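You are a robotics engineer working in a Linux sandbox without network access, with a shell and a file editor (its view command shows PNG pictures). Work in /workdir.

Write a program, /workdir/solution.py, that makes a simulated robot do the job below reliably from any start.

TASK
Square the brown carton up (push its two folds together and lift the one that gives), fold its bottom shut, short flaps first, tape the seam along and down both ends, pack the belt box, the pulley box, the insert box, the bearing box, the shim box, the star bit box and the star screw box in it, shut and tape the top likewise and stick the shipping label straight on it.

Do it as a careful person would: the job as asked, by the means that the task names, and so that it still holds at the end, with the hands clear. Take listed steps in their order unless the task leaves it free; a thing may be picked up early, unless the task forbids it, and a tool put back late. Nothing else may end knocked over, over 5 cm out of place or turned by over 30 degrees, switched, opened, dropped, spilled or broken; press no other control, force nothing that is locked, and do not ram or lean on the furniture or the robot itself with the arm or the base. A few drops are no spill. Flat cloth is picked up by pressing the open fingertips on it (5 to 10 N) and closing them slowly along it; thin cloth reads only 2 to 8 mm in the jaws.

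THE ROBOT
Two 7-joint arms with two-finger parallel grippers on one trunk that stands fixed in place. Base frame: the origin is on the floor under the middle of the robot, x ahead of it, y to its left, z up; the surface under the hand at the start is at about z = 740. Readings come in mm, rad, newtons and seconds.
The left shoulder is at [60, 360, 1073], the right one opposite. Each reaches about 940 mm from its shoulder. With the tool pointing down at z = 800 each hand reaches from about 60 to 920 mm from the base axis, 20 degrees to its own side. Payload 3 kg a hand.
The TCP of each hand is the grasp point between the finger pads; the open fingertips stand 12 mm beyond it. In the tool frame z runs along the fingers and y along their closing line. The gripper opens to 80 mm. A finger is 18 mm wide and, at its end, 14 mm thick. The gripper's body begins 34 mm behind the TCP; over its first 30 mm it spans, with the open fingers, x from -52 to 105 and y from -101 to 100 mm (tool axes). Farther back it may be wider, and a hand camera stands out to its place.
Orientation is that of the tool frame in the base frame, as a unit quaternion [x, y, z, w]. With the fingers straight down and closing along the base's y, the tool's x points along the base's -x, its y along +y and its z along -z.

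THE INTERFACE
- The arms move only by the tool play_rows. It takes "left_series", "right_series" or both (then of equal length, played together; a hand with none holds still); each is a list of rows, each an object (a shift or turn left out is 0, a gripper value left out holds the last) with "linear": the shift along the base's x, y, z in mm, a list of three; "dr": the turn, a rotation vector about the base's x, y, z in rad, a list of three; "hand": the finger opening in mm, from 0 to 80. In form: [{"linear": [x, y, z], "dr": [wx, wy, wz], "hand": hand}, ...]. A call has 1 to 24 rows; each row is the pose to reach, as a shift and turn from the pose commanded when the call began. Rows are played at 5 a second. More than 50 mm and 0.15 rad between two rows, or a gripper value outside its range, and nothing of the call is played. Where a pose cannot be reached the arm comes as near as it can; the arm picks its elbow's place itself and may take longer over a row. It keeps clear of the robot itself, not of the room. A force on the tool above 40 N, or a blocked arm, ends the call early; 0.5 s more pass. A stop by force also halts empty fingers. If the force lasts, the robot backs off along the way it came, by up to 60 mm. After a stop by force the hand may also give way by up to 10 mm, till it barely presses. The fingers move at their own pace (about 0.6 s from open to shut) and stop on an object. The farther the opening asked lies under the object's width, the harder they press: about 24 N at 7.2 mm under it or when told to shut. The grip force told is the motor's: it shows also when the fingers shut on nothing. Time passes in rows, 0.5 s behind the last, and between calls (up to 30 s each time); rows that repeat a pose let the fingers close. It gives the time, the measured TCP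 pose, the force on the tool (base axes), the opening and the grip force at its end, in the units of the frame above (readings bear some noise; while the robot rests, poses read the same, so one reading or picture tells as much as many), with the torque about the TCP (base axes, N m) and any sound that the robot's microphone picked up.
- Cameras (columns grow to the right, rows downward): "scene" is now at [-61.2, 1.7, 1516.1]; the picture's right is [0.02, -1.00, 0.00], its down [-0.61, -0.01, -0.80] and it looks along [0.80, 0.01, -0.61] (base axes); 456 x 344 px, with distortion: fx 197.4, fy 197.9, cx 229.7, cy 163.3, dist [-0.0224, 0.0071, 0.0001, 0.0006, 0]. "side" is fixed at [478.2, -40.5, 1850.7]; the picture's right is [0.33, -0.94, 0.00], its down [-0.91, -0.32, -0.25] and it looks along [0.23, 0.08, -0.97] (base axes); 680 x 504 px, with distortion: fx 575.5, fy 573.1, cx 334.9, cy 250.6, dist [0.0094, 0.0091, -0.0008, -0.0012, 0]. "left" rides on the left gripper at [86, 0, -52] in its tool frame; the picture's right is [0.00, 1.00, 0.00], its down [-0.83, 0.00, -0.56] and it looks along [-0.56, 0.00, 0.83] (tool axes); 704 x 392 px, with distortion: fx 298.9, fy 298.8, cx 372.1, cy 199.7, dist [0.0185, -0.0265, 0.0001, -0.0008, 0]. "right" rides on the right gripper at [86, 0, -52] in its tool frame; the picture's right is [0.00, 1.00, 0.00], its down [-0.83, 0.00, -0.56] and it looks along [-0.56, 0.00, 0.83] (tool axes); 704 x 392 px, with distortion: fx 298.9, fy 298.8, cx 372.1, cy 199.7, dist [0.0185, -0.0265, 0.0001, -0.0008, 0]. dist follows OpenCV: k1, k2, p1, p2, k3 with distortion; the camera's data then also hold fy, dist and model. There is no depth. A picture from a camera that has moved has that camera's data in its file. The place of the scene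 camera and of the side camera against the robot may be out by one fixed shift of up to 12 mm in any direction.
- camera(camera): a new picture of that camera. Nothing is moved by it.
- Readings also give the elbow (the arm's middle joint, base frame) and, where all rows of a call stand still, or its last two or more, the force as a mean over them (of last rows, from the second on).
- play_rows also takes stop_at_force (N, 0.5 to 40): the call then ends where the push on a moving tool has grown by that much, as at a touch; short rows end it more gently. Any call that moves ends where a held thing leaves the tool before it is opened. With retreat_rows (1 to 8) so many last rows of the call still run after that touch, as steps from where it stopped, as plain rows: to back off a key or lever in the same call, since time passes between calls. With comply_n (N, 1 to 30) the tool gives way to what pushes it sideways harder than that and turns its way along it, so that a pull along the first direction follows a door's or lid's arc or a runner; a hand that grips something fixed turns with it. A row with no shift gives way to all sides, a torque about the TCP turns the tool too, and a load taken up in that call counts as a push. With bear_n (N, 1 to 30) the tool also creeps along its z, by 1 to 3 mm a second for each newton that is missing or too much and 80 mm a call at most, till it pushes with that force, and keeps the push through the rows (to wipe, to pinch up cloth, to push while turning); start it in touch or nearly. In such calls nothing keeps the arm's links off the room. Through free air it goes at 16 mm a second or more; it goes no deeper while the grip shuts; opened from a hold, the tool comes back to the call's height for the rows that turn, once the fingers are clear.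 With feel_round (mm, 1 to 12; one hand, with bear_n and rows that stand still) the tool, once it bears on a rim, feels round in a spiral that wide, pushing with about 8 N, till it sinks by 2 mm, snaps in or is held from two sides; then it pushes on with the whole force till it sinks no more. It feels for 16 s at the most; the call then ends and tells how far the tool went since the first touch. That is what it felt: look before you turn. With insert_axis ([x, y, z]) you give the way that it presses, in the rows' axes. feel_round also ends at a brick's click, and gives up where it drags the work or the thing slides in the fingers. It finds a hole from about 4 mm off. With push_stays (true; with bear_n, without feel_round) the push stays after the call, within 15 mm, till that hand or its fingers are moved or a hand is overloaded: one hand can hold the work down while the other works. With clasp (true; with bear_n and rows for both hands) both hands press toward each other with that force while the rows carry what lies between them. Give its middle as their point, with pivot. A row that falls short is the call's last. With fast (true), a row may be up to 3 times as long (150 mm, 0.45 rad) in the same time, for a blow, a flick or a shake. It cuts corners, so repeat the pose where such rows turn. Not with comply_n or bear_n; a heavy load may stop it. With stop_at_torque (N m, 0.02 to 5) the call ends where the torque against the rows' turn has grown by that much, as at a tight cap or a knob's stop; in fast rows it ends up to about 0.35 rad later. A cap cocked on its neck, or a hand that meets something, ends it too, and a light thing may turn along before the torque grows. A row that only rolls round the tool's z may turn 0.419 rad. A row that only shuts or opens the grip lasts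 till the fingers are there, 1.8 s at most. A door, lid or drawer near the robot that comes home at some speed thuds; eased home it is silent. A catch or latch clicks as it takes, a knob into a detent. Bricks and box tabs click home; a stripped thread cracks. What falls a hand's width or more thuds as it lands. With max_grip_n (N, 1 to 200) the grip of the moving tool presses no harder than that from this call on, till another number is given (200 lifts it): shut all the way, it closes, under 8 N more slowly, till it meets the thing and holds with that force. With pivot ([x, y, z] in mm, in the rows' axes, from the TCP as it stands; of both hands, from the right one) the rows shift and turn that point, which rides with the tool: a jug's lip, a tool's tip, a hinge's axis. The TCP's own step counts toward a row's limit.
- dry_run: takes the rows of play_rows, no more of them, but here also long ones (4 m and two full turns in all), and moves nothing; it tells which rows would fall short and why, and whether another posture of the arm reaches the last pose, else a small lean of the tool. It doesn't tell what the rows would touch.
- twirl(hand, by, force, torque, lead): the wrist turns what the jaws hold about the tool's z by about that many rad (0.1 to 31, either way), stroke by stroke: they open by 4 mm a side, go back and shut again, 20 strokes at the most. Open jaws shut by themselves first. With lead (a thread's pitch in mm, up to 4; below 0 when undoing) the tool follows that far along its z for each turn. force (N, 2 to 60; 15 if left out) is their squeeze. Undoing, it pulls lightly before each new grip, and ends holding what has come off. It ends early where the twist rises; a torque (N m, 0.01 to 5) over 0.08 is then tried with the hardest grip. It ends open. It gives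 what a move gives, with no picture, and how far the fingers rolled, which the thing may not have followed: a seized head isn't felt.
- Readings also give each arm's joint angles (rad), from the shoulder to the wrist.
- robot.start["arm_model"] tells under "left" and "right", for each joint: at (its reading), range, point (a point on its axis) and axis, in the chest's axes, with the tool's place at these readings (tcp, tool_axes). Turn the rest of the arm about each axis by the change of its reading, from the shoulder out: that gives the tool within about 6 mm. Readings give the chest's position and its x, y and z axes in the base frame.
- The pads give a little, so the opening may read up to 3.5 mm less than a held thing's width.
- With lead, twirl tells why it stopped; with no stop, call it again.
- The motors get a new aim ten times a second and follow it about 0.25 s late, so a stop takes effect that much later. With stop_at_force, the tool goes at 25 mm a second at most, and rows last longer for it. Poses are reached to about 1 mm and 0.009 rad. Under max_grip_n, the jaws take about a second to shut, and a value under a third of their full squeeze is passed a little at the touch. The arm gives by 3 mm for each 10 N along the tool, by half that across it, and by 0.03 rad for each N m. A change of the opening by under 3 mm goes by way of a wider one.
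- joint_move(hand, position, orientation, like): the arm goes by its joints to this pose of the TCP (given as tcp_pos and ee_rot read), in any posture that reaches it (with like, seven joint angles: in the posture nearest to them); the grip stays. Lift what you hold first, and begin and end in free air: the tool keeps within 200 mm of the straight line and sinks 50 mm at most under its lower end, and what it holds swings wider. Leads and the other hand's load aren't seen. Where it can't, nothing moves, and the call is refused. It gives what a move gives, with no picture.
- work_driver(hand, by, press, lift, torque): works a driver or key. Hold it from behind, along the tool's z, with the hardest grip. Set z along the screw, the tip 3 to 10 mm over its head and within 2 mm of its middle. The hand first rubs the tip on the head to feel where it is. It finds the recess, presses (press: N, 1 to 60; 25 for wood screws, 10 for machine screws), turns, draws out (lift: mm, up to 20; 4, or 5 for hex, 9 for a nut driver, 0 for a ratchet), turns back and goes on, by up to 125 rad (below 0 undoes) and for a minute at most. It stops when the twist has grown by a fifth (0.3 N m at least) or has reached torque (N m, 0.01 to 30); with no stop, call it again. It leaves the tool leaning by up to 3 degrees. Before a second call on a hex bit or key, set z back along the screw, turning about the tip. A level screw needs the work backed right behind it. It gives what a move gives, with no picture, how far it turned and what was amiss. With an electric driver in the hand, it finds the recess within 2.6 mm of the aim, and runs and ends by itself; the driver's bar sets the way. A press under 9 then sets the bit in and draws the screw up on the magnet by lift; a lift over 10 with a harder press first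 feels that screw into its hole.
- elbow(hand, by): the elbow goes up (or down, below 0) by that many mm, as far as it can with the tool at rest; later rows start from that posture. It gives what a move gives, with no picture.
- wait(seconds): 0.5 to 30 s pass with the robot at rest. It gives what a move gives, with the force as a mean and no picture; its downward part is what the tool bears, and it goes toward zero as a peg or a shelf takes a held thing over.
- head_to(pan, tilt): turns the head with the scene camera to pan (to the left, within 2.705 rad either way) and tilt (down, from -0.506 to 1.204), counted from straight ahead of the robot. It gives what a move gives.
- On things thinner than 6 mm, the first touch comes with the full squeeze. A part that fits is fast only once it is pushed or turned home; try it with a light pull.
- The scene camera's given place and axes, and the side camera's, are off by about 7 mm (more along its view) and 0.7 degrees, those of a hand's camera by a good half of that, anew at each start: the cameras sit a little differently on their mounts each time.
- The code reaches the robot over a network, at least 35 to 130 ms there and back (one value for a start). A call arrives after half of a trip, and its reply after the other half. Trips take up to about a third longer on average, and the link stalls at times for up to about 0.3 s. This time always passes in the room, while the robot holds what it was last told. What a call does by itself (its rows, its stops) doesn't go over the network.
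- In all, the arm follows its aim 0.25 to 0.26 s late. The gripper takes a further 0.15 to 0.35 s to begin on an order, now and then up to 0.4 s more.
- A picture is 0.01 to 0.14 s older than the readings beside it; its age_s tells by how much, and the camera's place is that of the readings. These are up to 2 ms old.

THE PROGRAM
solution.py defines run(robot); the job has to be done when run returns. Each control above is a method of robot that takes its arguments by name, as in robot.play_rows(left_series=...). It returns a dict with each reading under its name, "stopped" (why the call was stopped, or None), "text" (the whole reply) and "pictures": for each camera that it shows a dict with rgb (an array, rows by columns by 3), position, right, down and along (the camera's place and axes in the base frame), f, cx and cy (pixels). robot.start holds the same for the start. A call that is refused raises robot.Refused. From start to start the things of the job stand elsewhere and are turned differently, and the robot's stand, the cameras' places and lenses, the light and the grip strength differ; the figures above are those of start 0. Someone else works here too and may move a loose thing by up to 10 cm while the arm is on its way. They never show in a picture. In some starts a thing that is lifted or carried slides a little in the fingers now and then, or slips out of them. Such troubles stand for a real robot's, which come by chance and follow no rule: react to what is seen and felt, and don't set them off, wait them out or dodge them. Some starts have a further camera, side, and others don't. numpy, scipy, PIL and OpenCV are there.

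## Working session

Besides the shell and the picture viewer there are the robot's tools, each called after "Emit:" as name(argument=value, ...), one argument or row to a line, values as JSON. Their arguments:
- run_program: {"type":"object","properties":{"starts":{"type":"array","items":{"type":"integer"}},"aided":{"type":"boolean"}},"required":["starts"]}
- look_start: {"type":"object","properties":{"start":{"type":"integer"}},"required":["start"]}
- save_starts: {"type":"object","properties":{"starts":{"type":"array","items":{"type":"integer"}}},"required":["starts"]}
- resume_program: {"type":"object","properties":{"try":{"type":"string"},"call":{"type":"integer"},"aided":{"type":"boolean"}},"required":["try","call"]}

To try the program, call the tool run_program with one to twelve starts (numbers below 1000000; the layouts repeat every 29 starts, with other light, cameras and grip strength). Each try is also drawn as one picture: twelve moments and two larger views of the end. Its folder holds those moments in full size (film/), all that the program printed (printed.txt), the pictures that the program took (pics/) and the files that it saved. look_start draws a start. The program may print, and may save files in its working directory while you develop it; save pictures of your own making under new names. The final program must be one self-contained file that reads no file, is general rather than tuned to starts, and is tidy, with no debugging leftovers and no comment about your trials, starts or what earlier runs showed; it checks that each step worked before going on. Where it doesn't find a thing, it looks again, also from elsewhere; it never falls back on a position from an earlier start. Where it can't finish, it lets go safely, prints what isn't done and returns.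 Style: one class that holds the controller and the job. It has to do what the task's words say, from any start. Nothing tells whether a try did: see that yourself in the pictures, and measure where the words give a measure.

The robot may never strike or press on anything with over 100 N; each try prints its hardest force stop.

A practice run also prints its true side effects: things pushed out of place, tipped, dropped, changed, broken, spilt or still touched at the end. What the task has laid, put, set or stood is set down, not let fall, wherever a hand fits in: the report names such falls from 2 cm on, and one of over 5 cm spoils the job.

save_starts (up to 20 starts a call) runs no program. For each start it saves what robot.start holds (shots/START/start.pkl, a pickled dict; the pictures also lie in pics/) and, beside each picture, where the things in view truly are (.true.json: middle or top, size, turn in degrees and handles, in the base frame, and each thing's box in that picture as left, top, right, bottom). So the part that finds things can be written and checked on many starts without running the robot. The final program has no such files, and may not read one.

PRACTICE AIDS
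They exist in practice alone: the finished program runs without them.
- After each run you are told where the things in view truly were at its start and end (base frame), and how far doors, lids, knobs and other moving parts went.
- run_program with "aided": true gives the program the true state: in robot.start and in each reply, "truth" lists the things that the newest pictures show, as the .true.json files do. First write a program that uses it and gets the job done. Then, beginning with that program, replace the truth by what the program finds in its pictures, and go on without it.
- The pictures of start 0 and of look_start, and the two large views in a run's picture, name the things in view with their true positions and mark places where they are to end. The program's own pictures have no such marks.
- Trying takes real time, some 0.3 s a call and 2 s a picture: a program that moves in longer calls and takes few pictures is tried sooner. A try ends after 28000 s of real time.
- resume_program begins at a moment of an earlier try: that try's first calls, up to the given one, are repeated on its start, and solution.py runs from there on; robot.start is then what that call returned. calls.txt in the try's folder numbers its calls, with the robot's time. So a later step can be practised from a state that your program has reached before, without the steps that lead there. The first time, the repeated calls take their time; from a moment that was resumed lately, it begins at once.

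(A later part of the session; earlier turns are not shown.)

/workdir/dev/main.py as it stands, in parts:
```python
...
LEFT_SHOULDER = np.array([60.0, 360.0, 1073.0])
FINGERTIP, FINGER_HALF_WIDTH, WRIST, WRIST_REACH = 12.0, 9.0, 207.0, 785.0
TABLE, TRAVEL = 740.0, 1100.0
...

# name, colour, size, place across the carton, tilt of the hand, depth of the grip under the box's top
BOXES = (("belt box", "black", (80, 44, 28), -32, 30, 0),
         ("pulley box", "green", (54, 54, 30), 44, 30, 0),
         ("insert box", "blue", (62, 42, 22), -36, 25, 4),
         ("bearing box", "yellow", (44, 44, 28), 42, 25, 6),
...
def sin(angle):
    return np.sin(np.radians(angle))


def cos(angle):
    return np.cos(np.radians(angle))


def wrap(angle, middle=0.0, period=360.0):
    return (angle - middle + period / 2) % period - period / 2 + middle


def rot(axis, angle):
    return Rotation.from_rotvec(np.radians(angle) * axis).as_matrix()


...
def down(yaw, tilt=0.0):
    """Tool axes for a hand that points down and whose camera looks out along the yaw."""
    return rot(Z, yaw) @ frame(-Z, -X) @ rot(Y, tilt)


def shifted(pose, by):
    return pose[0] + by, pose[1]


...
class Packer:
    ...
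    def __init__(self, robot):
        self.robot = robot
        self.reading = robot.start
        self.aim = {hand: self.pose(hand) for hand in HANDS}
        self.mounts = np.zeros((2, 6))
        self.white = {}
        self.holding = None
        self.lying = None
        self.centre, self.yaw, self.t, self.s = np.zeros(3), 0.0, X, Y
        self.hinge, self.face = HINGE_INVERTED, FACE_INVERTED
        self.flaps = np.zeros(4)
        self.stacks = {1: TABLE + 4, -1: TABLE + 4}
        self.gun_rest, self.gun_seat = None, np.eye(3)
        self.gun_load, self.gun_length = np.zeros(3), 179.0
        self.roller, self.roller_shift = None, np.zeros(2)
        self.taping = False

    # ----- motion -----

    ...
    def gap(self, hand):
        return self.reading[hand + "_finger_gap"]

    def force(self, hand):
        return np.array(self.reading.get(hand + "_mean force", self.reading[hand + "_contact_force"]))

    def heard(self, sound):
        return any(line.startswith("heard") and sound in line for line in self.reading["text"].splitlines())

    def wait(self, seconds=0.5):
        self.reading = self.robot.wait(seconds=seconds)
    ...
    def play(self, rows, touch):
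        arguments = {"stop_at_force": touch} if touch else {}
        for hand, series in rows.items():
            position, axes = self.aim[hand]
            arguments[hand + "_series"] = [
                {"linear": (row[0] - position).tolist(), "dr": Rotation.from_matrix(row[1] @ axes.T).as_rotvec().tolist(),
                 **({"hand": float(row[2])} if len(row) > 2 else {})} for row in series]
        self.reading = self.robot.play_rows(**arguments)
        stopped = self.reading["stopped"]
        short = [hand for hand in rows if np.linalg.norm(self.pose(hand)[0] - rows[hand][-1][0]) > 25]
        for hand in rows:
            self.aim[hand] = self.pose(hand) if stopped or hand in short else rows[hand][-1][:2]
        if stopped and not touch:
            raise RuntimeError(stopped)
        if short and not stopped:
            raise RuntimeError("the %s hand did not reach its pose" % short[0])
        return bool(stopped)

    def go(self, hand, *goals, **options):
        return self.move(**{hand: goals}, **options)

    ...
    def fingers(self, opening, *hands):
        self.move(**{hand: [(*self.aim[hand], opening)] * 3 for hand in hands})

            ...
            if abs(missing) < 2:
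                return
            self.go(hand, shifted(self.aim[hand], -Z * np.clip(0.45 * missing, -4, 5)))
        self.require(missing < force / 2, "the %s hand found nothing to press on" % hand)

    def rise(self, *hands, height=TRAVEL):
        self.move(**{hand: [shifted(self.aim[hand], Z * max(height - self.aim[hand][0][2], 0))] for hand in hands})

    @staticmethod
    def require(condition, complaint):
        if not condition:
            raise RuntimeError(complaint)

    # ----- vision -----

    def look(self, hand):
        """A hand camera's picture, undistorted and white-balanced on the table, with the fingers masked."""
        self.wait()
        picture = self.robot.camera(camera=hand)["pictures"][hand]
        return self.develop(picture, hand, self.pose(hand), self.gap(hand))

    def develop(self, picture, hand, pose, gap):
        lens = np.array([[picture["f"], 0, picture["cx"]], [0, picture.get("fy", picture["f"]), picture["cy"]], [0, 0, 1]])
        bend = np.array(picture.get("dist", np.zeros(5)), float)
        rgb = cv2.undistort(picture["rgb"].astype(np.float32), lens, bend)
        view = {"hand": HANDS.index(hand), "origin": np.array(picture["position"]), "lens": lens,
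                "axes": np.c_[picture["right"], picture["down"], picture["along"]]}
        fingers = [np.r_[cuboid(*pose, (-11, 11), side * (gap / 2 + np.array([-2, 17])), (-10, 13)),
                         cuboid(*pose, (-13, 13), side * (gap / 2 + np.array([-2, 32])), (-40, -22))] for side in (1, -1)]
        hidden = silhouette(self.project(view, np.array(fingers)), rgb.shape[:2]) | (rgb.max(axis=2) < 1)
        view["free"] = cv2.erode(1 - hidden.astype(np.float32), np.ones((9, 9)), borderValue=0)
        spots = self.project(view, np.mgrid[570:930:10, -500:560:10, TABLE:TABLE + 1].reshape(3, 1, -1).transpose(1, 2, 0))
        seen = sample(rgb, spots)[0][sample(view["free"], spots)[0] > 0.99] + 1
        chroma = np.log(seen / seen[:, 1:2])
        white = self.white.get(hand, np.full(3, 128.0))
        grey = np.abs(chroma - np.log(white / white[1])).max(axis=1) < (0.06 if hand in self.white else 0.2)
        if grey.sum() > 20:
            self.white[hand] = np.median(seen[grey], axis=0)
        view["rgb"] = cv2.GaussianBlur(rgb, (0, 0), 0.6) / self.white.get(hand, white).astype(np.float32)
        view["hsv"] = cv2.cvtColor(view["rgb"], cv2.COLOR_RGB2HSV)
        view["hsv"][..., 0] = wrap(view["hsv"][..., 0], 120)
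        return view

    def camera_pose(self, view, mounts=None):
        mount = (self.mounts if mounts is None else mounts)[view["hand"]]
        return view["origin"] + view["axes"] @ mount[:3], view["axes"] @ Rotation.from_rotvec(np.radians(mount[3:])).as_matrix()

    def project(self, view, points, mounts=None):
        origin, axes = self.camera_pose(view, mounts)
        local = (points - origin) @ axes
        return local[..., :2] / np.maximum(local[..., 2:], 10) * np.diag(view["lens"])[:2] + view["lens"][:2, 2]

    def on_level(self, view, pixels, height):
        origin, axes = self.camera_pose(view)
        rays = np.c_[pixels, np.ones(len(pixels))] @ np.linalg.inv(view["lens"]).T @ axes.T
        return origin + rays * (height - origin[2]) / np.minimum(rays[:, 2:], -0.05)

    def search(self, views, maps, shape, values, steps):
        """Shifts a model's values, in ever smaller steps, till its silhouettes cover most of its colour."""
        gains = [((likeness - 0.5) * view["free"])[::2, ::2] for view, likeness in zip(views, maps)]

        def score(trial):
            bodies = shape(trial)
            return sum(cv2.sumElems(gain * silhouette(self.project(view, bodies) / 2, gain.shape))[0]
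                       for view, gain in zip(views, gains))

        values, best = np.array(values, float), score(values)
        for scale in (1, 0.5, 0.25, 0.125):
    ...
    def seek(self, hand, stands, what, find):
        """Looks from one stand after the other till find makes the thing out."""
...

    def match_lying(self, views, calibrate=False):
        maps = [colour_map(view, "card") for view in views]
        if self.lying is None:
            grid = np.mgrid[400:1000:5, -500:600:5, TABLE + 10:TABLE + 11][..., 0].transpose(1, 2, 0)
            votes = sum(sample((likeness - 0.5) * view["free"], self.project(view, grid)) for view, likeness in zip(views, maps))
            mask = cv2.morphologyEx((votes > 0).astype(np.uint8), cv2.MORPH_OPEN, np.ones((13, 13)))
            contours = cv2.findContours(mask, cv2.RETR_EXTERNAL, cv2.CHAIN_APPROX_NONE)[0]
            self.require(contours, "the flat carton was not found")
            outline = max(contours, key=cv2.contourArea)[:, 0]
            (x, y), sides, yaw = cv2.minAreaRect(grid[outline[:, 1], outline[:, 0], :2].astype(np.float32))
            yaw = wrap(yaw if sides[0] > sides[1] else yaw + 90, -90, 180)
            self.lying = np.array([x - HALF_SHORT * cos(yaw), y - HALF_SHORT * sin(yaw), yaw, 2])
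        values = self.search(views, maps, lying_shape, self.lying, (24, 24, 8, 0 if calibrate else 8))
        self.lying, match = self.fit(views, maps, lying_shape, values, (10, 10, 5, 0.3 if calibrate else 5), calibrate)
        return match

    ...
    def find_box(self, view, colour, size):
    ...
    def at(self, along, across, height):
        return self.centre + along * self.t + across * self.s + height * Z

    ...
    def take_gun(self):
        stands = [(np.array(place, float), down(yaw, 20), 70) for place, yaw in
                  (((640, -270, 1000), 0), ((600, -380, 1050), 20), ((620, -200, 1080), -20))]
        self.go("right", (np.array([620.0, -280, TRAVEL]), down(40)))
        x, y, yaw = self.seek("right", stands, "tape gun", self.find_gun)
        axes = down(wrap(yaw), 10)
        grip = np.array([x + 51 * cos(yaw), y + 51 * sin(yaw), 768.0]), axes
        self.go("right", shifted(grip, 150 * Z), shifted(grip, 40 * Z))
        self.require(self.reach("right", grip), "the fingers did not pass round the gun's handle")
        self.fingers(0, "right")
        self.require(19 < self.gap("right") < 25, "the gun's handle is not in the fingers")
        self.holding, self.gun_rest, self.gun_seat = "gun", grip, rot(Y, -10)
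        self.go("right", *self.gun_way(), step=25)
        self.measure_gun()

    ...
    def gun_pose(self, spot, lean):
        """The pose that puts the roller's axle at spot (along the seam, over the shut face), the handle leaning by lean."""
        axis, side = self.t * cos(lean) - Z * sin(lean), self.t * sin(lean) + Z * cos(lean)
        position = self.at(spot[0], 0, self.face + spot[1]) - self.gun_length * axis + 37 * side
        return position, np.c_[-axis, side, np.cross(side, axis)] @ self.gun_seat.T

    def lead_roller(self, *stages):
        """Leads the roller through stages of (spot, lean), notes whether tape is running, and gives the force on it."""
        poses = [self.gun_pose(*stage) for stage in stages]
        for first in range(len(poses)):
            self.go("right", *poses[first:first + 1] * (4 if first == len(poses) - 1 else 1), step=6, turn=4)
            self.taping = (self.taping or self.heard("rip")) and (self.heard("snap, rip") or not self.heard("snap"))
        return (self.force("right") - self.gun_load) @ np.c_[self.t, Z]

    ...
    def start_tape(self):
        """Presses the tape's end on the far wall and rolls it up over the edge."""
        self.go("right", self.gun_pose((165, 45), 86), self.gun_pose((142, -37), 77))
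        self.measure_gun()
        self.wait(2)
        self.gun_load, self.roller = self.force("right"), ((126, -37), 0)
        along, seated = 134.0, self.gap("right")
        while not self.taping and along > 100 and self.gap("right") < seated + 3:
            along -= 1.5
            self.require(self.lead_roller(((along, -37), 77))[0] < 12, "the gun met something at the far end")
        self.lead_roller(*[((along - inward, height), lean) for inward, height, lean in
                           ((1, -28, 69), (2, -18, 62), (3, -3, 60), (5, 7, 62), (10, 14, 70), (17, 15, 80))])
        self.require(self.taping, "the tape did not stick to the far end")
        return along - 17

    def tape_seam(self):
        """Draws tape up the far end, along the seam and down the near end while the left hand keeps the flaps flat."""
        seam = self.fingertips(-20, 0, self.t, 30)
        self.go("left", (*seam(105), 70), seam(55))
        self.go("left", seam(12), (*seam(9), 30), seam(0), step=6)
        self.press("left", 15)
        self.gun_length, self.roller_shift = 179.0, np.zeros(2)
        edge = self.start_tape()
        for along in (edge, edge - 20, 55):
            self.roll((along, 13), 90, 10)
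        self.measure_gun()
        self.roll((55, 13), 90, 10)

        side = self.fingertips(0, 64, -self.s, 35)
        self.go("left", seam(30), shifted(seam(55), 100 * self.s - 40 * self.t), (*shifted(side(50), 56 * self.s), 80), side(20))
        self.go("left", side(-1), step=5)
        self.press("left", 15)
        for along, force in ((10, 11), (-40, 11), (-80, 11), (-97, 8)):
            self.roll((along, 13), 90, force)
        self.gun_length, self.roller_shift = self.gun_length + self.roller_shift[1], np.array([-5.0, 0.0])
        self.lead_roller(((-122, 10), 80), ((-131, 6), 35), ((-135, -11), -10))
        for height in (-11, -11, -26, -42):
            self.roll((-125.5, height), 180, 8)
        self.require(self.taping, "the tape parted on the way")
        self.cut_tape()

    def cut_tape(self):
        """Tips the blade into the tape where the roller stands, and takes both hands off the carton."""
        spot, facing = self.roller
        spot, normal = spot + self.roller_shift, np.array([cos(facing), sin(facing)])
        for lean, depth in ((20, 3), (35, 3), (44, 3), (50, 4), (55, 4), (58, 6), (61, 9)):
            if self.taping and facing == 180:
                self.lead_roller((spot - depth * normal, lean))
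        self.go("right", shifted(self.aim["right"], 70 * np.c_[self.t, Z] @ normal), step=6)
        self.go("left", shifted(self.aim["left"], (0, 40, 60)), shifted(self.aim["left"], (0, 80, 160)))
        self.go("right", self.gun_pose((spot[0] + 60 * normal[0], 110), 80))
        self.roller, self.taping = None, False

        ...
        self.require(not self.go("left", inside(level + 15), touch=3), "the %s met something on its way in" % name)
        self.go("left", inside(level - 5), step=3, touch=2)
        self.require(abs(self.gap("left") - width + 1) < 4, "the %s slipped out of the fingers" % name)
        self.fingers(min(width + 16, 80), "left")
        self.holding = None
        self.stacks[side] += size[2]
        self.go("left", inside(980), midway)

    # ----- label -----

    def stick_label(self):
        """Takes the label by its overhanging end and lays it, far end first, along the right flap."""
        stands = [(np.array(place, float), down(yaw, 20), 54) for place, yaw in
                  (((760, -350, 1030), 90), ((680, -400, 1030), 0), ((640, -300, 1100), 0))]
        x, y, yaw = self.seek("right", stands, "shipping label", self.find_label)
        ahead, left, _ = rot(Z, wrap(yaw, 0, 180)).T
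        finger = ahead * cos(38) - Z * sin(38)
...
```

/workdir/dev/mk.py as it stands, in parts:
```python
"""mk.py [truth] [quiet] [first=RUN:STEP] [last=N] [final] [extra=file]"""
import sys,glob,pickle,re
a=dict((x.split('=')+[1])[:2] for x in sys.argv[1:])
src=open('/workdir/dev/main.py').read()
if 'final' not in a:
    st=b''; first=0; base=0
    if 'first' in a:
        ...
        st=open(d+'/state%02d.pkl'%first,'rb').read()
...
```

```bash
cd /workdir && python3 - <<'E'
s=open('dev/main.py').read()
def rep(a,b,n=1):
    global s
    assert s.count(a)>=1,a
    s=s.replace(a,b)
# sounds
rep('''    def heard(self, sound):
        return any(line.startswith("heard") and sound in line for line in self.reading["text"].splitlines())

''','''    def listen(self):
        """Tape rips as it comes off the roll and snaps as it parts."""
        for line in self.reading["text"].splitlines():
            for sound in line.replace(",", " ").split() if line.startswith("heard") else ():
                if sound in ("rip", "snap"):
                    self.taping, self.parted = sound == "rip", self.parted or sound == "snap"

''')
rep('''        stopped = self.reading["stopped"]
        short =''','''        self.listen()
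        stopped = self.reading["stopped"]
        short =''')
rep('''        self.taping = False

    # ----- motion''','''        self.taping = self.parted = False

    # ----- motion''')
rep('''        """Leads the roller through stages of (spot, lean), notes whether tape is running, and gives the force on it."""
        poses = [self.gun_pose(*stage) for stage in stages]
        for first in range(len(poses)):
            self.go("right", *poses[first:first + 1] * (4 if first == len(poses) - 1 else 1), step=6, turn=4)
            self.taping = (self.taping or self.heard("rip")) and (self.heard("snap, rip") or not self.heard("snap"))
''','''        """Leads the roller through stages of (spot, lean) and gives the force on it."""
        poses = [self.gun_pose(*stage) for stage in stages]
        self.go("right", *poses, *poses[-1:] * 3, step=6, turn=4)
''')
rep('''        self.gun_load, self.roller = self.force("right"), ((126, -37), 0)
''','''        self.gun_load, self.roller = self.force("right"), ((126, -37), 0)
        self.taping = self.parted = False
''')
rep('''        self.require(self.taping, "the tape parted on the way")''','''        self.require(not self.parted, "the tape parted on the way")''')
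rep('''        for lean, depth in ((20, 3), (35, 3), (44, 3), (50, 4), (55, 4), (58, 6), (61, 9)):
            if self.taping and facing == 180:
                self.lead_roller((spot - depth * normal, lean))
''','''        if facing == 180:
            self.lead_roller(*[(spot - 2 * normal, lean) for lean in range(-2, 39, 8)])
            for lean, depth in ((44, 3), (50, 4), (55, 4), (58, 6), (61, 9), (63, 11)):
                if self.taping:
                    self.lead_roller((spot - depth * normal, lean))
''')
# boxes
rep('''# name, colour, size, place across the carton, tilt of the hand, depth of the grip under the box's top
''','''# name, colour, size, place across the carton, tilt of the hand, most depth of the grip under the box's top
''')
rep('''(62, 42, 22), -36, 25, 4)''','''(62, 42, 22), -36, 25, 4)''')
old=s[s.index('    @staticmethod\n    def box_grip'):s.index('    # ----- label -----')]
new='''    @staticmethod
    def box_grips(place, size, offset, tilt, depth):
        """The grips on a box that the left arm reaches, easiest first: pose, tilt and the width between the fingers."""
        choices = []
        for quarter in range(4):
            yaw, width = wrap(place[2] + 90 * quarter, -90), size[1 - quarter % 2]
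            ways = []
            for more, lean in ((0, 0), (0, 8), (0, -8), (8, 0)):
                axes = down(yaw) @ rot(X, lean) @ rot(Y, tilt + more)
                dip = np.abs(axes[2]) @ (FINGER_HALF_WIDTH, width / 2 + 15, FINGERTIP)
                position = np.r_[place[:2], TABLE + max(size[2] - depth, dip + 5)] - offset * down(yaw)[:, 0]
                reach = np.linalg.norm(position - WRIST * axes[:, 2] - LEFT_SHOULDER)
                cost = width + abs(lean) + more + abs(yaw + 90) / 20 + 10 * max(reach - WRIST_REACH, 0)
                ways.append((cost, (position, axes), tilt + more, width))
            if -215 < yaw < 30 and width <= 72:
                choices.append(min(ways, key=lambda way: way[0]))
        choices.sort(key=lambda choice: choice[0])
        return [choice[1:] for choice in choices if choice[0] < choices[0][0] + 100]

    def pack(self, name, colour, size, across, tilt, depth):
        side = int(np.sign(across))
        self.go("right", (np.array([560.0, -400, TRAVEL]), down(40)))
        stands = [(np.array(place, float), down(yaw, lean), 80) for place, yaw, lean in
                  (((740, 340, 1030), -90, 25), ((640, 400, 1000), 0, 10), ((700, 200, 1080), -90, 20))]

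        def choose(place):
            grips = self.box_grips(place, size, abs(across) - 30, tilt, depth)
            return grips[self.attempt % len(grips)]

        place = self.home_in("left", stands, name, lambda view: self.find_box(view, colour, size), lambda place: choose(place)[0])
        grip, tilt, width = choose(place)
        self.go("left", (*shifted(grip, 50 * Z), min(width + 16, 80)), shifted(grip, 32 * Z), step=10)
        self.require(self.reach("left", grip), "the fingers did not pass round the " + name)
        self.fingers(0, "left")
        self.holding = name
        self.require(abs(self.gap("left") - width + 1) < 4, "the %s is not in the fingers" % name)

        def inside(height):
            return self.at(0, 30 * side, height), down(self.yaw - 90 * side, tilt)

        midway = np.array([630.0, 150, 990]), down(-90 if side > 0 else -30, tilt)
        level = self.stacks[side] + grip[0][2] - TABLE
        self.go("left", shifted(grip, (-20, 0, 200)), midway, inside(980), inside(900))
        self.require(not self.go("left", inside(level + 15), touch=3), "the %s met something on its way in" % name)
        self.go("left", inside(level - 5), step=3, touch=2)
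        self.require(abs(self.gap("left") - width + 1) < 4, "the %s slipped out of the fingers" % name)
        self.fingers(min(width + 16, 80), "left")
        self.holding = None
        self.stacks[side] += size[2]
        self.go("left", inside(980), midway)

'''
rep(old,new)
rep('''    def match_lying(self, views, calibrate=False):''','''    def home_in(self, hand, stands, what, find, grip):
        """Finds a thing, then looks at it from just over its grip till it lies where it was last seen."""
        place = self.seek(hand, stands, what, find)
        for _ in range(4):
            self.go(hand, (*shifted(grip(place), 130 * Z), 80))
            before, place = place, self.seek(hand, [shifted(grip(place), height * Z) for height in (60, 130)] + stands, what, find)
            if np.linalg.norm(place[:2] - before[:2]) < 12 and abs(wrap(place[2] - before[2], 0, 90)) < 10:
                return place
            self.rise(hand, height=900)
        raise RuntimeError("the %s does not lie still" % what)

    def match_lying(self, views, calibrate=False):''')
rep('''        x, y, yaw = self.seek("right", stands, "tape gun", self.find_gun)
        axes = down(wrap(yaw), 10)
        grip = np.array([x + 51 * cos(yaw), y + 51 * sin(yaw), 768.0]), axes
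        self.go("right", shifted(grip, 150 * Z), shifted(grip, 40 * Z))
''','''
        def on_handle(place):
            return np.r_[place[:2], 768] + 51 * rot(Z, place[2]) @ X, down(place[2], 10)

        grip = on_handle(self.home_in("right", stands, "tape gun", self.find_gun, on_handle))
        self.go("right", (*shifted(grip, 50 * Z), 70), shifted(grip, 40 * Z))
''')
rep('''        self.holding = None
        self.lying = None
''','''        self.holding, self.attempt = None, 0
        self.lying = None
''')
open('dev/main.py','w').write(s)
E
grep -n "Label\|label" runs/056*/log.txt | head -3; python3 dev/mk.py quiet
```

```text
grep: runs/056*/log.txt: No such file or directory
```

Emit:
run_program(
  starts=[1,2,3,4],
  aided=true,
)

```text
start 1: the program ran to its end; ended at 279 s after 143 calls; force stops 0; side effects: pk gun on the floor; picture: runs/076_start1/film.png
truly, at the start (base frame, mm): brown carton middle [668.0, 97.0, 742.0], turned -91.0 degrees; belt box middle [726.0, 313.0, 754.0], turned -77.0 degrees; brown carton inside top [623.0, 98.0, 823.0], turned -91.0 degrees; pulley box middle [816.0, 326.0, 755.0], turned -87.0 degrees; insert box middle [619.0, 280.0, 751.0], turned -105.0 degrees; bearing box middle [601.0, 445.0, 754.0], turned -100.0 degrees; shim box middle [912.0, 330.0, 750.0], turned -75.0 degrees; star bit box middle [831.0, 425.0, 750.0], turned -91.0 degrees; star screw box middle [720.0, 464.0, 751.0], turned -80.0 degrees; shipping label middle [852.0, -417.0, 815.0], turned -106.0 degrees; brown carton back bottom flap middle [575.0, -62.0, 751.0], turned to 0.0 degrees (shut 90.0, open 0.0); brown carton back wall middle [666.0, -63.0, 751.0], turned to 178.0 degrees (shut 90.0, open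 0.0); brown carton back top flap middle [758.0, -63.0, 751.0], turned to 0.0 degrees (shut 90.0, open 0.0); red tape gun middle [744.0, -241.0, 769.0], turned 2.0 degrees; brown carton front bottom flap middle [576.0, 98.0, 742.0], turned to 0.0 degrees (shut 90.0, open 0.0); brown carton left bottom flap middle [581.0, 128.0, 748.0], turned to 0.0 degrees (shut 90.0, open 0.0)
truly, at the end (base frame, mm): brown carton middle [627.0, -84.0, 871.0], turned -23.0 degrees; belt box middle [726.0, 313.0, 754.0], turned -77.0 degrees; pulley box middle [816.0, 326.0, 755.0], turned -87.0 degrees; insert box middle [619.0, 280.0, 751.0], turned -105.0 degrees; bearing box middle [601.0, 445.0, 754.0], turned -100.0 degrees; shim box middle [912.0, 330.0, 750.0], turned -75.0 degrees; star bit box middle [831.0, 425.0, 750.0], turned -91.0 degrees; star screw box middle [720.0, 464.0, 751.0], turned -80.0 degrees; shipping label middle [852.0, -417.0, 815.0], turned -106.0 degrees; brown carton front top flap middle [627.0, -84.0, 780.0], turned to 0.8 degrees (shut 90.0, open 0.0); brown carton back bottom flap middle [682.0, 36.0, 948.0], turned to 50.7 degrees (shut 90.0, open 0.0); brown carton front bottom flap middle [639.0, -56.0, 948.0], turned to 49.7 degrees (shut 90.0, open 0.0); brown carton right wall middle [764.0, -54.0, 871.0], turned to 88.9 degrees (shut 90.0, open 0.0); brown carton right bottom flap middle [727.0, -37.0, 920.0], turned to 88.0 degrees (shut 90.0, open 0.0); brown carton left bottom flap middle [595.0, 18.0, 920.0], turned to 87.9 degrees (shut 90.0, open 0.0); brown carton back wall middle [695.0, 65.0, 871.0], turned to 91.1 degrees (shut 90.0, open 0.0)
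truly, parts that move: brown carton back bottom flap turns from 90 (shut) to 0 (open) degrees: 0 at the start, -43.2 to 88.2 on the way, 50.7 at the end; brown carton back wall turns from 90 (shut) to 0 (open) degrees: 178 at the start, 89.5 to 178 on the way, 91.1 at the end; brown carton back top flap turns from 90 (shut) to 0 (open) degrees: 0 at the start, 0 to 0 on the way, 0 at the end; brown carton front bottom flap turns from 90 (shut) to 0 (open) degrees: 0 at the start, -42.6 to 86.6 on the way, 49.7 at the end; brown carton left bottom flap turns from 90 (shut) to 0 (open) degrees: 0 at the start, -7.2 to 95.8 on the way, 87.9 at the end; brown carton left wall turns from 90 (shut) to 0 (open) degrees: 2 at the start, 2 to 135 on the way, 88.9 at the end; brown carton left top flap turns from 90 (shut) to 0 (open) degrees: 0 at the start, 0 to 0 on the way, 0 at the end; brown carton right wall turns from 90 (shut) to 0 (open) degrees: 2 at the start, 2 to 135 on the way, 88.9 at the end
0@0 1@56 2@78 3@107 4@126   #139 take_gun:779 ['right hand out of reach, approached as far as the arm can: row 6 (row 6: joint 5, 6 at its end (1 is at the shoulder); short by 10.0 mm and 0.14 rad)']
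FAIL the bottom's tape RuntimeError("the gun's handle is not before the camera") [('seal', 904), ('take_gun', 780), ('measure_gun', 1152), ('measure_gun', 804), ('require', 290)] #141
  #143 return_gun:793 ['heard: thud', 'stopped in row 5 (right hand): the held thing left the tool; the commanded pose is now the measured one']
Stopped because the gun's handle is not before the camera. Not done: the bottom's tape, turning the carton over, opening the top, packing the belt box, packing the pulley box, packing the insert box, packing the bearing box, packing the shim box, packing the star bit box, packing the star screw box, the top's short flaps, the top's long flaps, the top's tape, the label.
100@143

start 2: the program ran to its end; ended at 61 s after 45 calls; force stops 0; side effects: none; picture: runs/076_start2/film.png
truly, at the start (base frame, mm): brown carton middle [670.0, 127.0, 742.0], turned -70.0 degrees; belt box middle [698.0, 315.0, 754.0], turned -72.0 degrees; brown carton inside top [628.0, 112.0, 823.0], turned -70.0 degrees; pulley box middle [810.0, 304.0, 755.0], turned -91.0 degrees; insert box middle [621.0, 295.0, 751.0], turned -93.0 degrees; bearing box middle [638.0, 415.0, 754.0], turned -118.0 degrees; shim box middle [900.0, 284.0, 750.0], turned -105.0 degrees; star bit box middle [835.0, 425.0, 750.0], turned -76.0 degrees; star screw box middle [724.0, 465.0, 751.0], turned -68.0 degrees; shipping label middle [885.0, -400.0, 815.0], turned -92.0 degrees; brown carton back bottom flap middle [639.0, -55.0, 751.0], turned to 0.0 degrees (shut 90.0, open 0.0); brown carton front bottom flap middle [584.0, 96.0, 742.0], turned to 0.0 degrees (shut 90.0, open 0.0); brown carton left bottom flap middle [577.0, 125.0, 748.0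], turned to 0.0 degrees (shut 90.0, open 0.0); brown carton back wall middle [725.0, -23.0, 751.0], turned to 178.0 degrees (shut 90.0, open 0.0); brown carton left wall middle [660.0, 155.0, 748.0], turned to 2.0 degrees (shut 90.0, open 0.0); brown carton left top flap middle [742.0, 185.0, 748.0], turned to 0.0 degrees (shut 90.0, open 0.0)
truly, at the end (base frame, mm): brown carton middle [604.0, 59.0, 742.0], turned -91.0 degrees; belt box middle [698.0, 315.0, 754.0], turned -72.0 degrees; brown carton inside top [559.0, 60.0, 823.0], turned -91.0 degrees; pulley box middle [810.0, 304.0, 755.0], turned -91.0 degrees; insert box middle [621.0, 295.0, 751.0], turned -93.0 degrees; bearing box middle [638.0, 415.0, 754.0], turned -118.0 degrees; shim box middle [900.0, 284.0, 750.0], turned -105.0 degrees; star bit box middle [835.0, 425.0, 750.0], turned -76.0 degrees; star screw box middle [724.0, 465.0, 751.0], turned -68.0 degrees; shipping label middle [885.0, -400.0, 815.0], turned -92.0 degrees; brown carton back wall middle [602.0, -101.0, 751.0], turned to 178.0 degrees (shut 90.0, open 0.0); brown carton right wall middle [601.0, -131.0, 745.0], turned to 2.0 degrees (shut 90.0, open 0.0); brown carton left wall middle [604.0, 89.0, 748.0], turned to 2.0 degrees (shut 90.0, open 0.0); brown carton back top flap middle [693.0, -102.0, 751.0], turned to -0.1 degrees (shut 90.0, open 0.0); brown carton right top flap middle [689.0, -132.0, 745.0], turned to 0.0 degrees (shut 90.0, open 0.0); brown carton back bottom flap middle [510.0, -100.0, 751.0], turned to 0.0 degrees (shut 90.0, open 0.0)
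truly, parts that move: brown carton back bottom flap turns from 90 (shut) to 0 (open) degrees: 0 at the start, 0 to 0 on the way, 0 at the end; brown carton front bottom flap turns from 90 (shut) to 0 (open) degrees: 0 at the start, 0 to 0 on the way, 0 at the end; brown carton left bottom flap turns from 90 (shut) to 0 (open) degrees: 0 at the start, 0 to 0 on the way, 0 at the end; brown carton back wall turns from 90 (shut) to 0 (open) degrees: 178 at the start, 178 to 178 on the way, 178 at the end; brown carton left wall turns from 90 (shut) to 0 (open) degrees: 2 at the start, 2 to 2 on the way, 2 at the end; brown carton left top flap turns from 90 (shut) to 0 (open) degrees: 0 at the start, 0 to 0 on the way, 0 at the end; brown carton front top flap turns from 90 (shut) to 0 (open) degrees: 0 at the start, 0 to 0 on the way, 0 at the end; brown carton right bottom flap turns from 90 (shut) to 0 (open) degrees: -0 at the start, -0 to -0 on the way, 0 at the end
0@0 FAIL opening the flat carton RuntimeError('the folds were not between the fingers') [('open_carton', 582), ('lift_fold', 569), ('require', 290)] #43
Stopped because the folds were not between the fingers. Not done: opening the flat carton, squaring the carton up, the bottom's short flaps, the bottom's long flaps, the bottom's tape, turning the carton over, opening the top, packing the belt box, packing the pulley box, packing the insert box, packing the bearing box, packing the shim box, packing the star bit box, packing the star screw box, the top's short flaps, the top's long flaps, the top's tape, the label.
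100@45

start 3: the program ran to its end; ended at 60 s after 45 calls; force stops 0; side effects: none; picture: runs/076_start3/film.png
truly, at the start (base frame, mm): brown carton middle [653.0, 141.0, 742.0], turned -78.0 degrees; belt box middle [735.0, 332.0, 754.0], turned -92.0 degrees; brown carton inside top [610.0, 132.0, 823.0], turned -78.0 degrees; pulley box middle [810.0, 327.0, 755.0], turned -100.0 degrees; insert box middle [637.0, 314.0, 751.0], turned -99.0 degrees; bearing box middle [648.0, 459.0, 754.0], turned -97.0 degrees; shim box middle [885.0, 427.0, 750.0], turned -105.0 degrees; star bit box middle [804.0, 414.0, 750.0], turned -122.0 degrees; star screw box middle [737.0, 419.0, 751.0], turned -96.0 degrees; shipping label middle [757.0, -399.0, 815.0], turned -118.0 degrees; brown carton back bottom flap middle [596.0, -34.0, 751.0], turned to 0.0 degrees (shut 90.0, open 0.0); brown carton back wall middle [686.0, -15.0, 751.0], turned to 178.0 degrees (shut 90.0, open 0.0); brown carton front bottom flap middle [564.0, 123.0, 742.0], turned to 0.0 degrees (shut 90.0, open 0.0); brown carton back top flap middle [775.0, 3.0, 751.0], turned to 0.0 degrees (shut 90.0, open 0.0); brown carton left bottom flap middle [561.0, 153.0, 748.0], turned to 0.0 degrees (shut 90.0, open 0.0); brown carton left wall middle [647.0, 171.0, 748.0], turned to 2.0 degrees (shut 90.0, open 0.0)
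truly, at the end (base frame, mm): brown carton middle [609.0, 62.0, 742.0], turned -89.0 degrees; belt box middle [735.0, 332.0, 754.0], turned -92.0 degrees; brown carton inside top [564.0, 61.0, 823.0], turned -89.0 degrees; pulley box middle [810.0, 327.0, 755.0], turned -100.0 degrees; insert box middle [637.0, 314.0, 751.0], turned -99.0 degrees; bearing box middle [648.0, 459.0, 754.0], turned -97.0 degrees; shim box middle [885.0, 427.0, 750.0], turned -105.0 degrees; star bit box middle [804.0, 414.0, 750.0], turned -122.0 degrees; star screw box middle [737.0, 419.0, 751.0], turned -96.0 degrees; shipping label middle [757.0, -399.0, 815.0], turned -118.0 degrees; brown carton back wall middle [613.0, -98.0, 751.0], turned to 178.0 degrees (shut 90.0, open 0.0); brown carton right wall middle [614.0, -128.0, 745.0], turned to 2.0 degrees (shut 90.0, open 0.0); brown carton left wall middle [608.0, 92.0, 748.0], turned to 2.0 degrees (shut 90.0, open 0.0); brown carton back bottom flap middle [521.0, -100.0, 751.0], turned to 0.0 degrees (shut 90.0, open 0.0); brown carton back top flap middle [704.0, -96.0, 751.0], turned to -0.1 degrees (shut 90.0, open 0.0); brown carton right bottom flap middle [526.0, -130.0, 745.0], turned to -0.0 degrees (shut 90.0, open 0.0)
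truly, parts that move: brown carton back bottom flap turns from 90 (shut) to 0 (open) degrees: 0 at the start, 0 to 0 on the way, 0 at the end; brown carton back wall turns from 90 (shut) to 0 (open) degrees: 178 at the start, 178 to 178 on the way, 178 at the end; brown carton front bottom flap turns from 90 (shut) to 0 (open) degrees: 0 at the start, 0 to 0 on the way, 0 at the end; brown carton back top flap turns from 90 (shut) to 0 (open) degrees: 0 at the start, -0.1 to 0 on the way, -0.1 at the end; brown carton left bottom flap turns from 90 (shut) to 0 (open) degrees: 0 at the start, 0 to 0 on the way, 0 at the end; brown carton left wall turns from 90 (shut) to 0 (open) degrees: 2 at the start, 2 to 2 on the way, 2 at the end; brown carton left top flap turns from 90 (shut) to 0 (open) degrees: 0 at the start, 0 to 0 on the way, 0 at the end; brown carton front top flap turns from 90 (shut) to 0 (open) degrees: 0 at the start, 0 to 0 on the way, 0 at the end
0@0 FAIL opening the flat carton RuntimeError('the folds were not between the fingers') [('open_carton', 582), ('lift_fold', 569), ('require', 290)] #43
Stopped because the folds were not between the fingers. Not done: opening the flat carton, squaring the carton up, the bottom's short flaps, the bottom's long flaps, the bottom's tape, turning the carton over, opening the top, packing the belt box, packing the pulley box, packing the insert box, packing the bearing box, packing the shim box, packing the star bit box, packing the star screw box, the top's short flaps, the top's long flaps, the top's tape, the label.
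100@45

start 4: the program ran to its end; ended at 282 s after 140 calls; force stops 0; side effects: pk gun is still touched; picture: runs/076_start4/film.png
truly, at the start (base frame, mm): brown carton middle [711.0, 90.0, 742.0], turned -84.0 degrees; belt box middle [681.0, 300.0, 754.0], turned -77.0 degrees; brown carton inside top [667.0, 86.0, 823.0], turned -84.0 degrees; pulley box middle [803.0, 265.0, 755.0], turned -97.0 degrees; insert box middle [587.0, 284.0, 751.0], turned -77.0 degrees; bearing box middle [647.0, 447.0, 754.0], turned -102.0 degrees; shim box middle [878.0, 337.0, 750.0], turned -116.0 degrees; star bit box middle [851.0, 443.0, 750.0], turned -126.0 degrees; star screw box middle [714.0, 464.0, 751.0], turned -103.0 degrees; shipping label middle [724.0, -432.0, 815.0], turned -100.0 degrees; brown carton back bottom flap middle [636.0, -78.0, 751.0], turned to 0.0 degrees (shut 90.0, open 0.0); brown carton back wall middle [727.0, -69.0, 751.0], turned to 178.0 degrees (shut 90.0, open 0.0); red tape gun middle [744.0, -241.0, 769.0], turned 2.0 degrees; brown carton front bottom flap middle [620.0, 81.0, 742.0], turned to 0.0 degrees (shut 90.0, open 0.0); brown carton back top flap middle [818.0, -60.0, 751.0], turned to 0.0 degrees (shut 90.0, open 0.0); brown carton left bottom flap middle [621.0, 111.0, 748.0], turned to 0.0 degrees (shut 90.0, open 0.0)
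truly, at the end (base frame, mm): brown carton middle [582.0, -56.0, 871.0], turned -28.0 degrees; belt box middle [681.0, 300.0, 754.0], turned -77.0 degrees; brown carton inside top [621.0, 16.0, 916.0], turned -28.0 degrees; pulley box middle [803.0, 265.0, 755.0], turned -97.0 degrees; insert box middle [587.0, 284.0, 751.0], turned -77.0 degrees; bearing box middle [647.0, 447.0, 754.0], turned -102.0 degrees; shim box middle [878.0, 337.0, 750.0], turned -116.0 degrees; star bit box middle [851.0, 443.0, 750.0], turned -126.0 degrees; star screw box middle [714.0, 464.0, 751.0], turned -103.0 degrees; shipping label middle [724.0, -432.0, 815.0], turned -100.0 degrees; red tape gun middle [617.0, -347.0, 931.0], turned -75.0 degrees; brown carton back bottom flap middle [650.0, 57.0, 948.0], turned to 50.6 degrees (shut 90.0, open 0.0); brown carton front bottom flap middle [597.0, -28.0, 947.0], turned to 51.8 degrees (shut 90.0, open 0.0); brown carton right bottom flap middle [687.0, -18.0, 919.0], turned to 88.7 degrees (shut 90.0, open 0.0); brown carton back wall middle [665.0, 85.0, 871.0], turned to 92.2 degrees (shut 90.0, open 0.0); brown carton left bottom flap middle [560.0, 47.0, 919.0], turned to 88.8 degrees (shut 90.0, open 0.0)
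truly, parts that move: brown carton back bottom flap turns from 90 (shut) to 0 (open) degrees: 0 at the start, -41.1 to 87.7 on the way, 50.6 at the end; brown carton back wall turns from 90 (shut) to 0 (open) degrees: 178 at the start, 90.2 to 178 on the way, 92.2 at the end; brown carton front bottom flap turns from 90 (shut) to 0 (open) degrees: 0 at the start, -44 to 89.5 on the way, 51.8 at the end; brown carton back top flap turns from 90 (shut) to 0 (open) degrees: 0 at the start, 0 to 0 on the way, -0 at the end; brown carton left bottom flap turns from 90 (shut) to 0 (open) degrees: 0 at the start, -6.8 to 96.1 on the way, 88.8 at the end; brown carton left wall turns from 90 (shut) to 0 (open) degrees: 2 at the start, 2 to 135 on the way, 87.8 at the end; brown carton left top flap turns from 90 (shut) to 0 (open) degrees: 0 at the start, 0 to 0 on the way, 0 at the end; brown carton right wall turns from 90 (shut) to 0 (open) degrees: 2 at the start, 2 to 135 on the way, 87.8 at the end
0@0 1@56 2@78 3@107 4@126   #135 take_gun:774 ['right hand out of reach, approached as far as the arm can: row 22 (row 22: joint 7 at its end (1 is at the shoulder); short by 3.0 mm and 0.157 rad)']
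  #138 take_gun:779 ['right hand out of reach, approached as far as the arm can: row 1 (row 1: joint 7 at its end (1 is at the shoulder); short by 6.0 mm and 0.035 rad)']
FAIL the bottom's tape RuntimeError('the right hand did not reach its pose') [('seal', 904), ('take_gun', 779), ('go', 254), ('move', 230), ('play', 250)] #138
  #140 return_gun:793 ['right hand out of reach, approached as far as the arm can: row 5 (row 5: joint 5, 6 at its end (1 is at the shoulder); short by 8.0 mm and 0.122 rad)']
Stopped because the right hand did not reach its pose. Not done: the bottom's tape, turning the carton over, opening the top, packing the belt box, packing the pulley box, packing the insert box, packing the bearing box, packing the shim box, packing the star bit box, packing the star screw box, the top's short flaps, the top's long flaps, the top's tape, the label.
100@140
```

```bash
cd /workdir && for r in 1 4; do echo "--- $r"; sed -n '/== 4/,$p' runs/076_start$r/log.txt | sed 's/\[[^|]*| //' | cut -c1-200; done; for r in 2 3; do echo "--- $r"; grep -v "look\|calibrate" runs/076_start$r/log.txt | cut -c1-200 | tail -22; done
```

```text
--- 1
== 4 the bottom's tape
127 take_gun:768 t245 [ 620.2 -281.5 1102.1] F[ 0.  -0.2 -1.5] g79.8 Tz0.01 
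128 seek:418 t247 [ 639.7 -269.5 1001. ] F[ 0.  -0.1  1.1] g69.8 Tz0.02 
129 look:296 t248 [ 640.1 -270.3 1001. ] F[-0.1 -0.3 -0.1] g69.8 Tz0.02 
  red tape gun v23 [ 657.4 -257.8    1.9] err [ 0.4  3.5 -0.1] m0.92
131 home_in:428 t250 [ 709.8 -255.9  898.1] F[0.8 0.5 0.2] g80.0 Tz-0.01 
132 seek:418 t251 [ 709.6 -257.2  828.3] F[0.9 0.1 0.3] g80.0 Tz0.01 
133 look:296 t252 [ 709.4 -257.2  827.9] F[-0.   0.1 -0. ] g80.0 Tz0.00 
  red tape gun v24 [ 661.7 -255.4  181.9] err [  4.7   5.9 179.9] m0.96
135 take_gun:774 t258 [ 611.4 -257.8  807.9] F[0.1 0.4 0.1] g70.1 Tz0.03 
136 reach:258 t260 [ 608.8 -257.5  768.2] F[ 0.2  0.2 -0.2] g70.1 Tz-0.01 
137 take_gun:776 t261 [ 608.7 -256.7  768.1] F[ 0.  -0.3 -0.1] g22.0 Tz0.05 
138 take_gun:779 t269 [ 659.3 -265.8 1102.2] F[-0.2 -0.8 -3.8] g22.0 Tz-0.02 
139 take_gun:779 t271 [ 692.4 -269.2 1134.6] F[ 0.6 -0.8 -3.8] g22.0 Tz-0.09 ['right hand out of reach, approached as far as the arm can: row 6 (row 6: joint 5, 6 at its end (1 is at the shoulder); sh
140 look:296 t272 [ 692.3 -269.7 1134.8] F[-0.2  0.1 -4.3] g22.0 Tz-0.07 
142 return_gun:793 t277 [ 592.9 -252.2  877. ] F[ 1.3  5.2 23.6] g41.2 Tz-1.47 
143 return_gun:793 t279 [ 598.9 -257.5  811.5] F[ 0.7 -2.1 -1.7] g0.1 Tz-0.03 ['heard: thud', 'stopped in row 5 (right hand): the held thing left the tool; the commanded pose is now the measured one']
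--- 4
== 4 the bottom's tape
127 take_gun:768 t257 [ 620.5 -278.9 1100.4] F[0.1 0.7 0. ] g79.7 Tz0.01 
128 seek:418 t259 [ 640.3 -269.7 1000.3] F[-0.1 -0.3  0.5] g69.7 Tz-0.01 
129 look:296 t260 [ 640.2 -269.6 1000.3] F[ 0.  -0.3  0.3] g69.7 Tz-0.02 
  red tape gun v23 [ 656.3 -263.6    2.4] err [ 0.3 -1.3  0.4] m0.97
131 home_in:428 t262 [ 706.2 -261.9  899.5] F[-0.1  0.6  0.8] g80.2 Tz-0.03 
132 seek:418 t263 [ 708.5 -261.5  829. ] F[ 0.4  0.4 -0.2] g80.2 Tz0.01 
133 look:296 t264 [ 708.3 -261.8  828.7] F[-0.2  0.3 -0. ] g80.2 Tz0.01 
  red tape gun v24 [ 659.6 -264.8  182.4] err [   3.6   -2.5 -179.6] m0.95
135 take_gun:774 t270 [ 615.7 -268.   820.4] F[-0.1 -0.6 -0.3] g70.0 Tz-0.02 ['right hand out of reach, approached as far as the arm can: row 22 (row 22: joint 7 at its end (1 is at the shoulder); sho
136 reach:258 t272 [ 614.7 -268.3  779.9] F[0.  0.5 0.4] g70.0 Tz0.01 
137 take_gun:776 t274 [ 614.7 -267.9  779.8] F[-0.2  0.4  0.1] g21.6 Tz-0.08 
138 take_gun:779 t275 [ 612.9 -268.3  791.9] F[ 0.   0.  -3.4] g21.6 Tz-0.02 ['right hand out of reach, approached as far as the arm can: row 1 (row 1: joint 7 at its end (1 is at the shoulder); short
139 return_gun:793 t280 [ 626.6 -267.7 1066.6] F[ 0.2  0.9 -3.3] g21.6 Tz0.08 
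140 return_gun:793 t282 [ 598.  -267.9 1039.7] F[ 0.3 -0.5 -3.8] g21.6 Tz0.16 ['right hand out of reach, approached as far as the arm can: row 5 (row 5: joint 5, 6 at its end (1 is at the shoulder); s
--- 2
== 0 opening the flat carton
  lying v6 [669.5 126.6 -69.9   1.9] err [-0.8 -0.8  0.1 -0.1] m0.75 [-1.3  1.4  3.9  0.3  0.   0.1 -1.4 -1.4 -5.9  0.2  0.2 -0. ]
21 watch_lying:522 t29 [ 697.1  221.8 1000.8] F[-0.3  0.4 -0.9] g79.9 | [ 697.3 -120.5 1000.1] F[-0.1  0.4 -0.4] g80.2 Tz0.03 
  lying v8 [669.8 126.9 -69.9   2.2] err [-0.2 -0.1  0.1  0.2] m0.72 
27 drag:541 t34 [645.9 192.9 777.4] F[-0.5  0.7 -0.6] g0.0 | [749.1 -90.6 775.3] F[ 0.   0.1 -1.2] g0.0 Tz-0.01 
28 drag:543 t36 [646.4 193.5 761.4] F[-0.7 -0.2  0.1] g0.0 | [749.1 -90.6 775.4] F[ 0.   0.3 -0.4] g0.0 Tz-0.01 ["stopped in row 7 (left hand): the force on the tool changed by as much as was asked; t
29 drag:543 t38 [646.4 193.5 761.4] F[ 0.5 -0.3  0.5] g0.0 | [749.  -90.6 765.4] F[ 0.3 -0.3  0.6] g0.0 Tz0.02 ["stopped in row 6 (right hand): the force on the tool changed by as much as was asked; t
30 drag:545 t42 [606.8 155.8 761.2] F[1.2 1.3 5.7] g0.0 | [ 605.7 -144.2  765.3] F[ 2.6 -0.1  4.7] g0.0 Tz-0.00 
31 drag:546 t43 [605.5 153.5 851.7] F[ 0.4 -0.3  0.2] g0.0 | [ 605.2 -143.6  849. ] F[0.5 0.1 0.1] g0.0 Tz0.02 
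32 watch_lying:522 t44 [ 606.6  173.5 1001.2] F[ 0.4  0.8 -0.5] g79.6 | [ 605.  -165.1  999.9] F[ 1.4  0.  -0.4] g79.7 Tz-0.02 
  lying v10 [607.6  85.2 -89.4   3.1] err [-0.4  0.2 -0.4  1.1] m0.70 
38 lift_fold:562 t49 [606.6 214.3 784.6] F[0.2 0.5 0.5] g39.8 | [ 608.4 -204.6  791.5] F[0.1 0.  0. ] g40.0 Tz0.00 
39 lift_fold:563 t50 [606.2 213.9 753.9] F[-0.5  0.3  0. ] g39.8 | [ 609.8 -204.3  762.2] F[-0.6 -0.8 -0.1] g40.0 Tz0.05 
40 lift_fold:566 t53 [606.7 197.1 754.2] F[-0.2  0.8  0.3] g39.8 | [ 611.  -187.6  763.1] F[ 0.1 -0.6  0.3] g40.0 Tz0.01 
41 lift_fold:566 t55 [606.4 190.3 754.2] F[ 0.1  0.8 -0.2] g39.8 | [ 610.6 -182.   763.5] F[-0.3  0.   0.4] g40.0 Tz-0.02 
42 lift_fold:566 t57 [607.  186.8 754.9] F[-0.3  3.9  1.4] g40.0 | [ 610.5 -176.4  763. ] F[-0.4 -2.1  2.2] g40.0 Tz-0.02 
43 lift_fold:566 t58 [606.7 179.6 754.6] F[-0.2  1.1  0.4] g40.0 | [ 610.6 -169.5  763.2] F[-0.6 -0.1  0.9] g40.0 Tz-0.03 
44 let_go:1057 t59 [607.1 183.6 783.7] F[ 0.  -0.4 -1.3] g39.8 | [ 611.1 -175.7  790.5] F[-0.1  0.  -0.7] g40.0 Tz0.00 
45 let_go:1058 t61 [ 608.1  181.6 1099.2] F[ 0.  -0.4 -0.4] g39.8 | [ 610.9 -174.3 1099. ] F[ 1.4  0.4 -0.2] g40.0 Tz0.03 
--- 3
== 0 opening the flat carton
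  lying v6 [651.8 140.2 -78.    2.1] err [-2.2 -1.2  0.   0.1] m0.71 [-3.3 -0.2  3.5 -0.1  0.5  0.1  1.6  6.4  8.5  0.1  0.5  0.3]
21 watch_lying:522 t29 [ 668.8  231.9 1000.1] F[-0.4  0.   0.8] g79.9 | [ 668.4 -110.5 1001.3] F[ 0.5 -0.7  0.7] g80.1 Tz-0.06 
  lying v8 [651.8 140.2 -78.    2.7] err [-1.2 -0.8  0.   0.7] m0.67 
27 drag:541 t33 [636.  207.3 774.1] F[ 0.3 -0.6  0. ] g0.0 | [697.4 -82.9 773.5] F[ 0.6 -0.1  0.8] g0.0 Tz0.00 
28 drag:543 t35 [637.3 207.7 761.6] F[ 0.1 -0.3  1. ] g0.0 | [697.4 -82.8 773.9] F[ 0.4  0.5 -0.6] g0.0 Tz-0.01 ["stopped in row 7 (left hand): the force on the tool changed by as much as was asked; t
29 drag:543 t37 [637.4 208.6 762.1] F[-0.2  0.3 -0.2] g0.0 | [698.1 -82.7 764.8] F[-0.6  0.5  0.6] g0.0 Tz0.03 ["stopped in row 6 (right hand): the force on the tool changed by as much as was asked; t
30 drag:545 t40 [607.5 156.9 761.3] F[1.8 1.2 4.7] g0.0 | [ 605.5 -144.5  765.6] F[1.3 1.4 2.2] g0.0 Tz-0.01 
31 drag:546 t41 [607.5 156.1 850.8] F[-0.5  0.1 -1.5] g0.0 | [ 603.9 -145.2  849.3] F[ 1.7 -0.3 -0.7] g0.0 Tz0.04 
32 watch_lying:522 t42 [ 605.1  173.3 1003.7] F[-1.   0.3  0.4] g79.9 | [ 605.  -165.3  998.7] F[ 0.  -0.8 -0.3] g79.9 Tz0.04 
  lying v10 [609.8  87.2 -89.    3.3] err [-1.2 -0.8  0.   1.3] m0.69 
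38 lift_fold:562 t47 [603.6 221.  782.8] F[-0.4  0.   0.9] g40.1 | [ 616.1 -199.6  794.4] F[-0.8 -0.2  1.6] g40.2 Tz0.01 
39 lift_fold:563 t48 [605.9 218.6 753.5] F[-0.2  0.3 -0.1] g40.1 | [ 615.4 -200.7  764.6] F[0.9 0.4 0.4] g40.2 Tz-0.03 
40 lift_fold:566 t51 [607.9 201.  754.4] F[-0.1  0.3  0.1] g40.1 | [ 613.9 -186.   763.8] F[-0.2  0.3  0.4] g40.2 Tz-0.02 
41 lift_fold:566 t53 [607.6 193.9 754.3] F[-0.8  1.4 -0.2] g40.1 | [ 614.  -179.5  764.3] F[-0.5 -0.   0.2] g40.2 Tz-0.04 
42 lift_fold:566 t55 [608.4 187.6 754.4] F[-0.3  1.3 -0.6] g40.1 | [ 613.5 -172.9  764.9] F[-0.1  0.4 -0.3] g40.2 Tz-0.00 
43 lift_fold:566 t57 [609.  181.9 754.3] F[-0.3  0.8 -0.2] g40.1 | [ 613.6 -167.9  764.7] F[-0.1 -0.3 -0.1] g40.2 Tz-0.01 
44 let_go:1057 t57 [606.9 186.5 783.1] F[ 1.1  0.4 -0.3] g40.1 | [ 612.9 -173.6  794.2] F[-0.8  0.1  0.1] g40.2 Tz0.03 
45 let_go:1058 t60 [ 606.   186.7 1101.9] F[ 1.8  0.3 -0.8] g40.1 | [ 614.3 -171.7 1103.7] F[ 0.7 -0.1 -1.3] g40.2 Tz-0.00 
```

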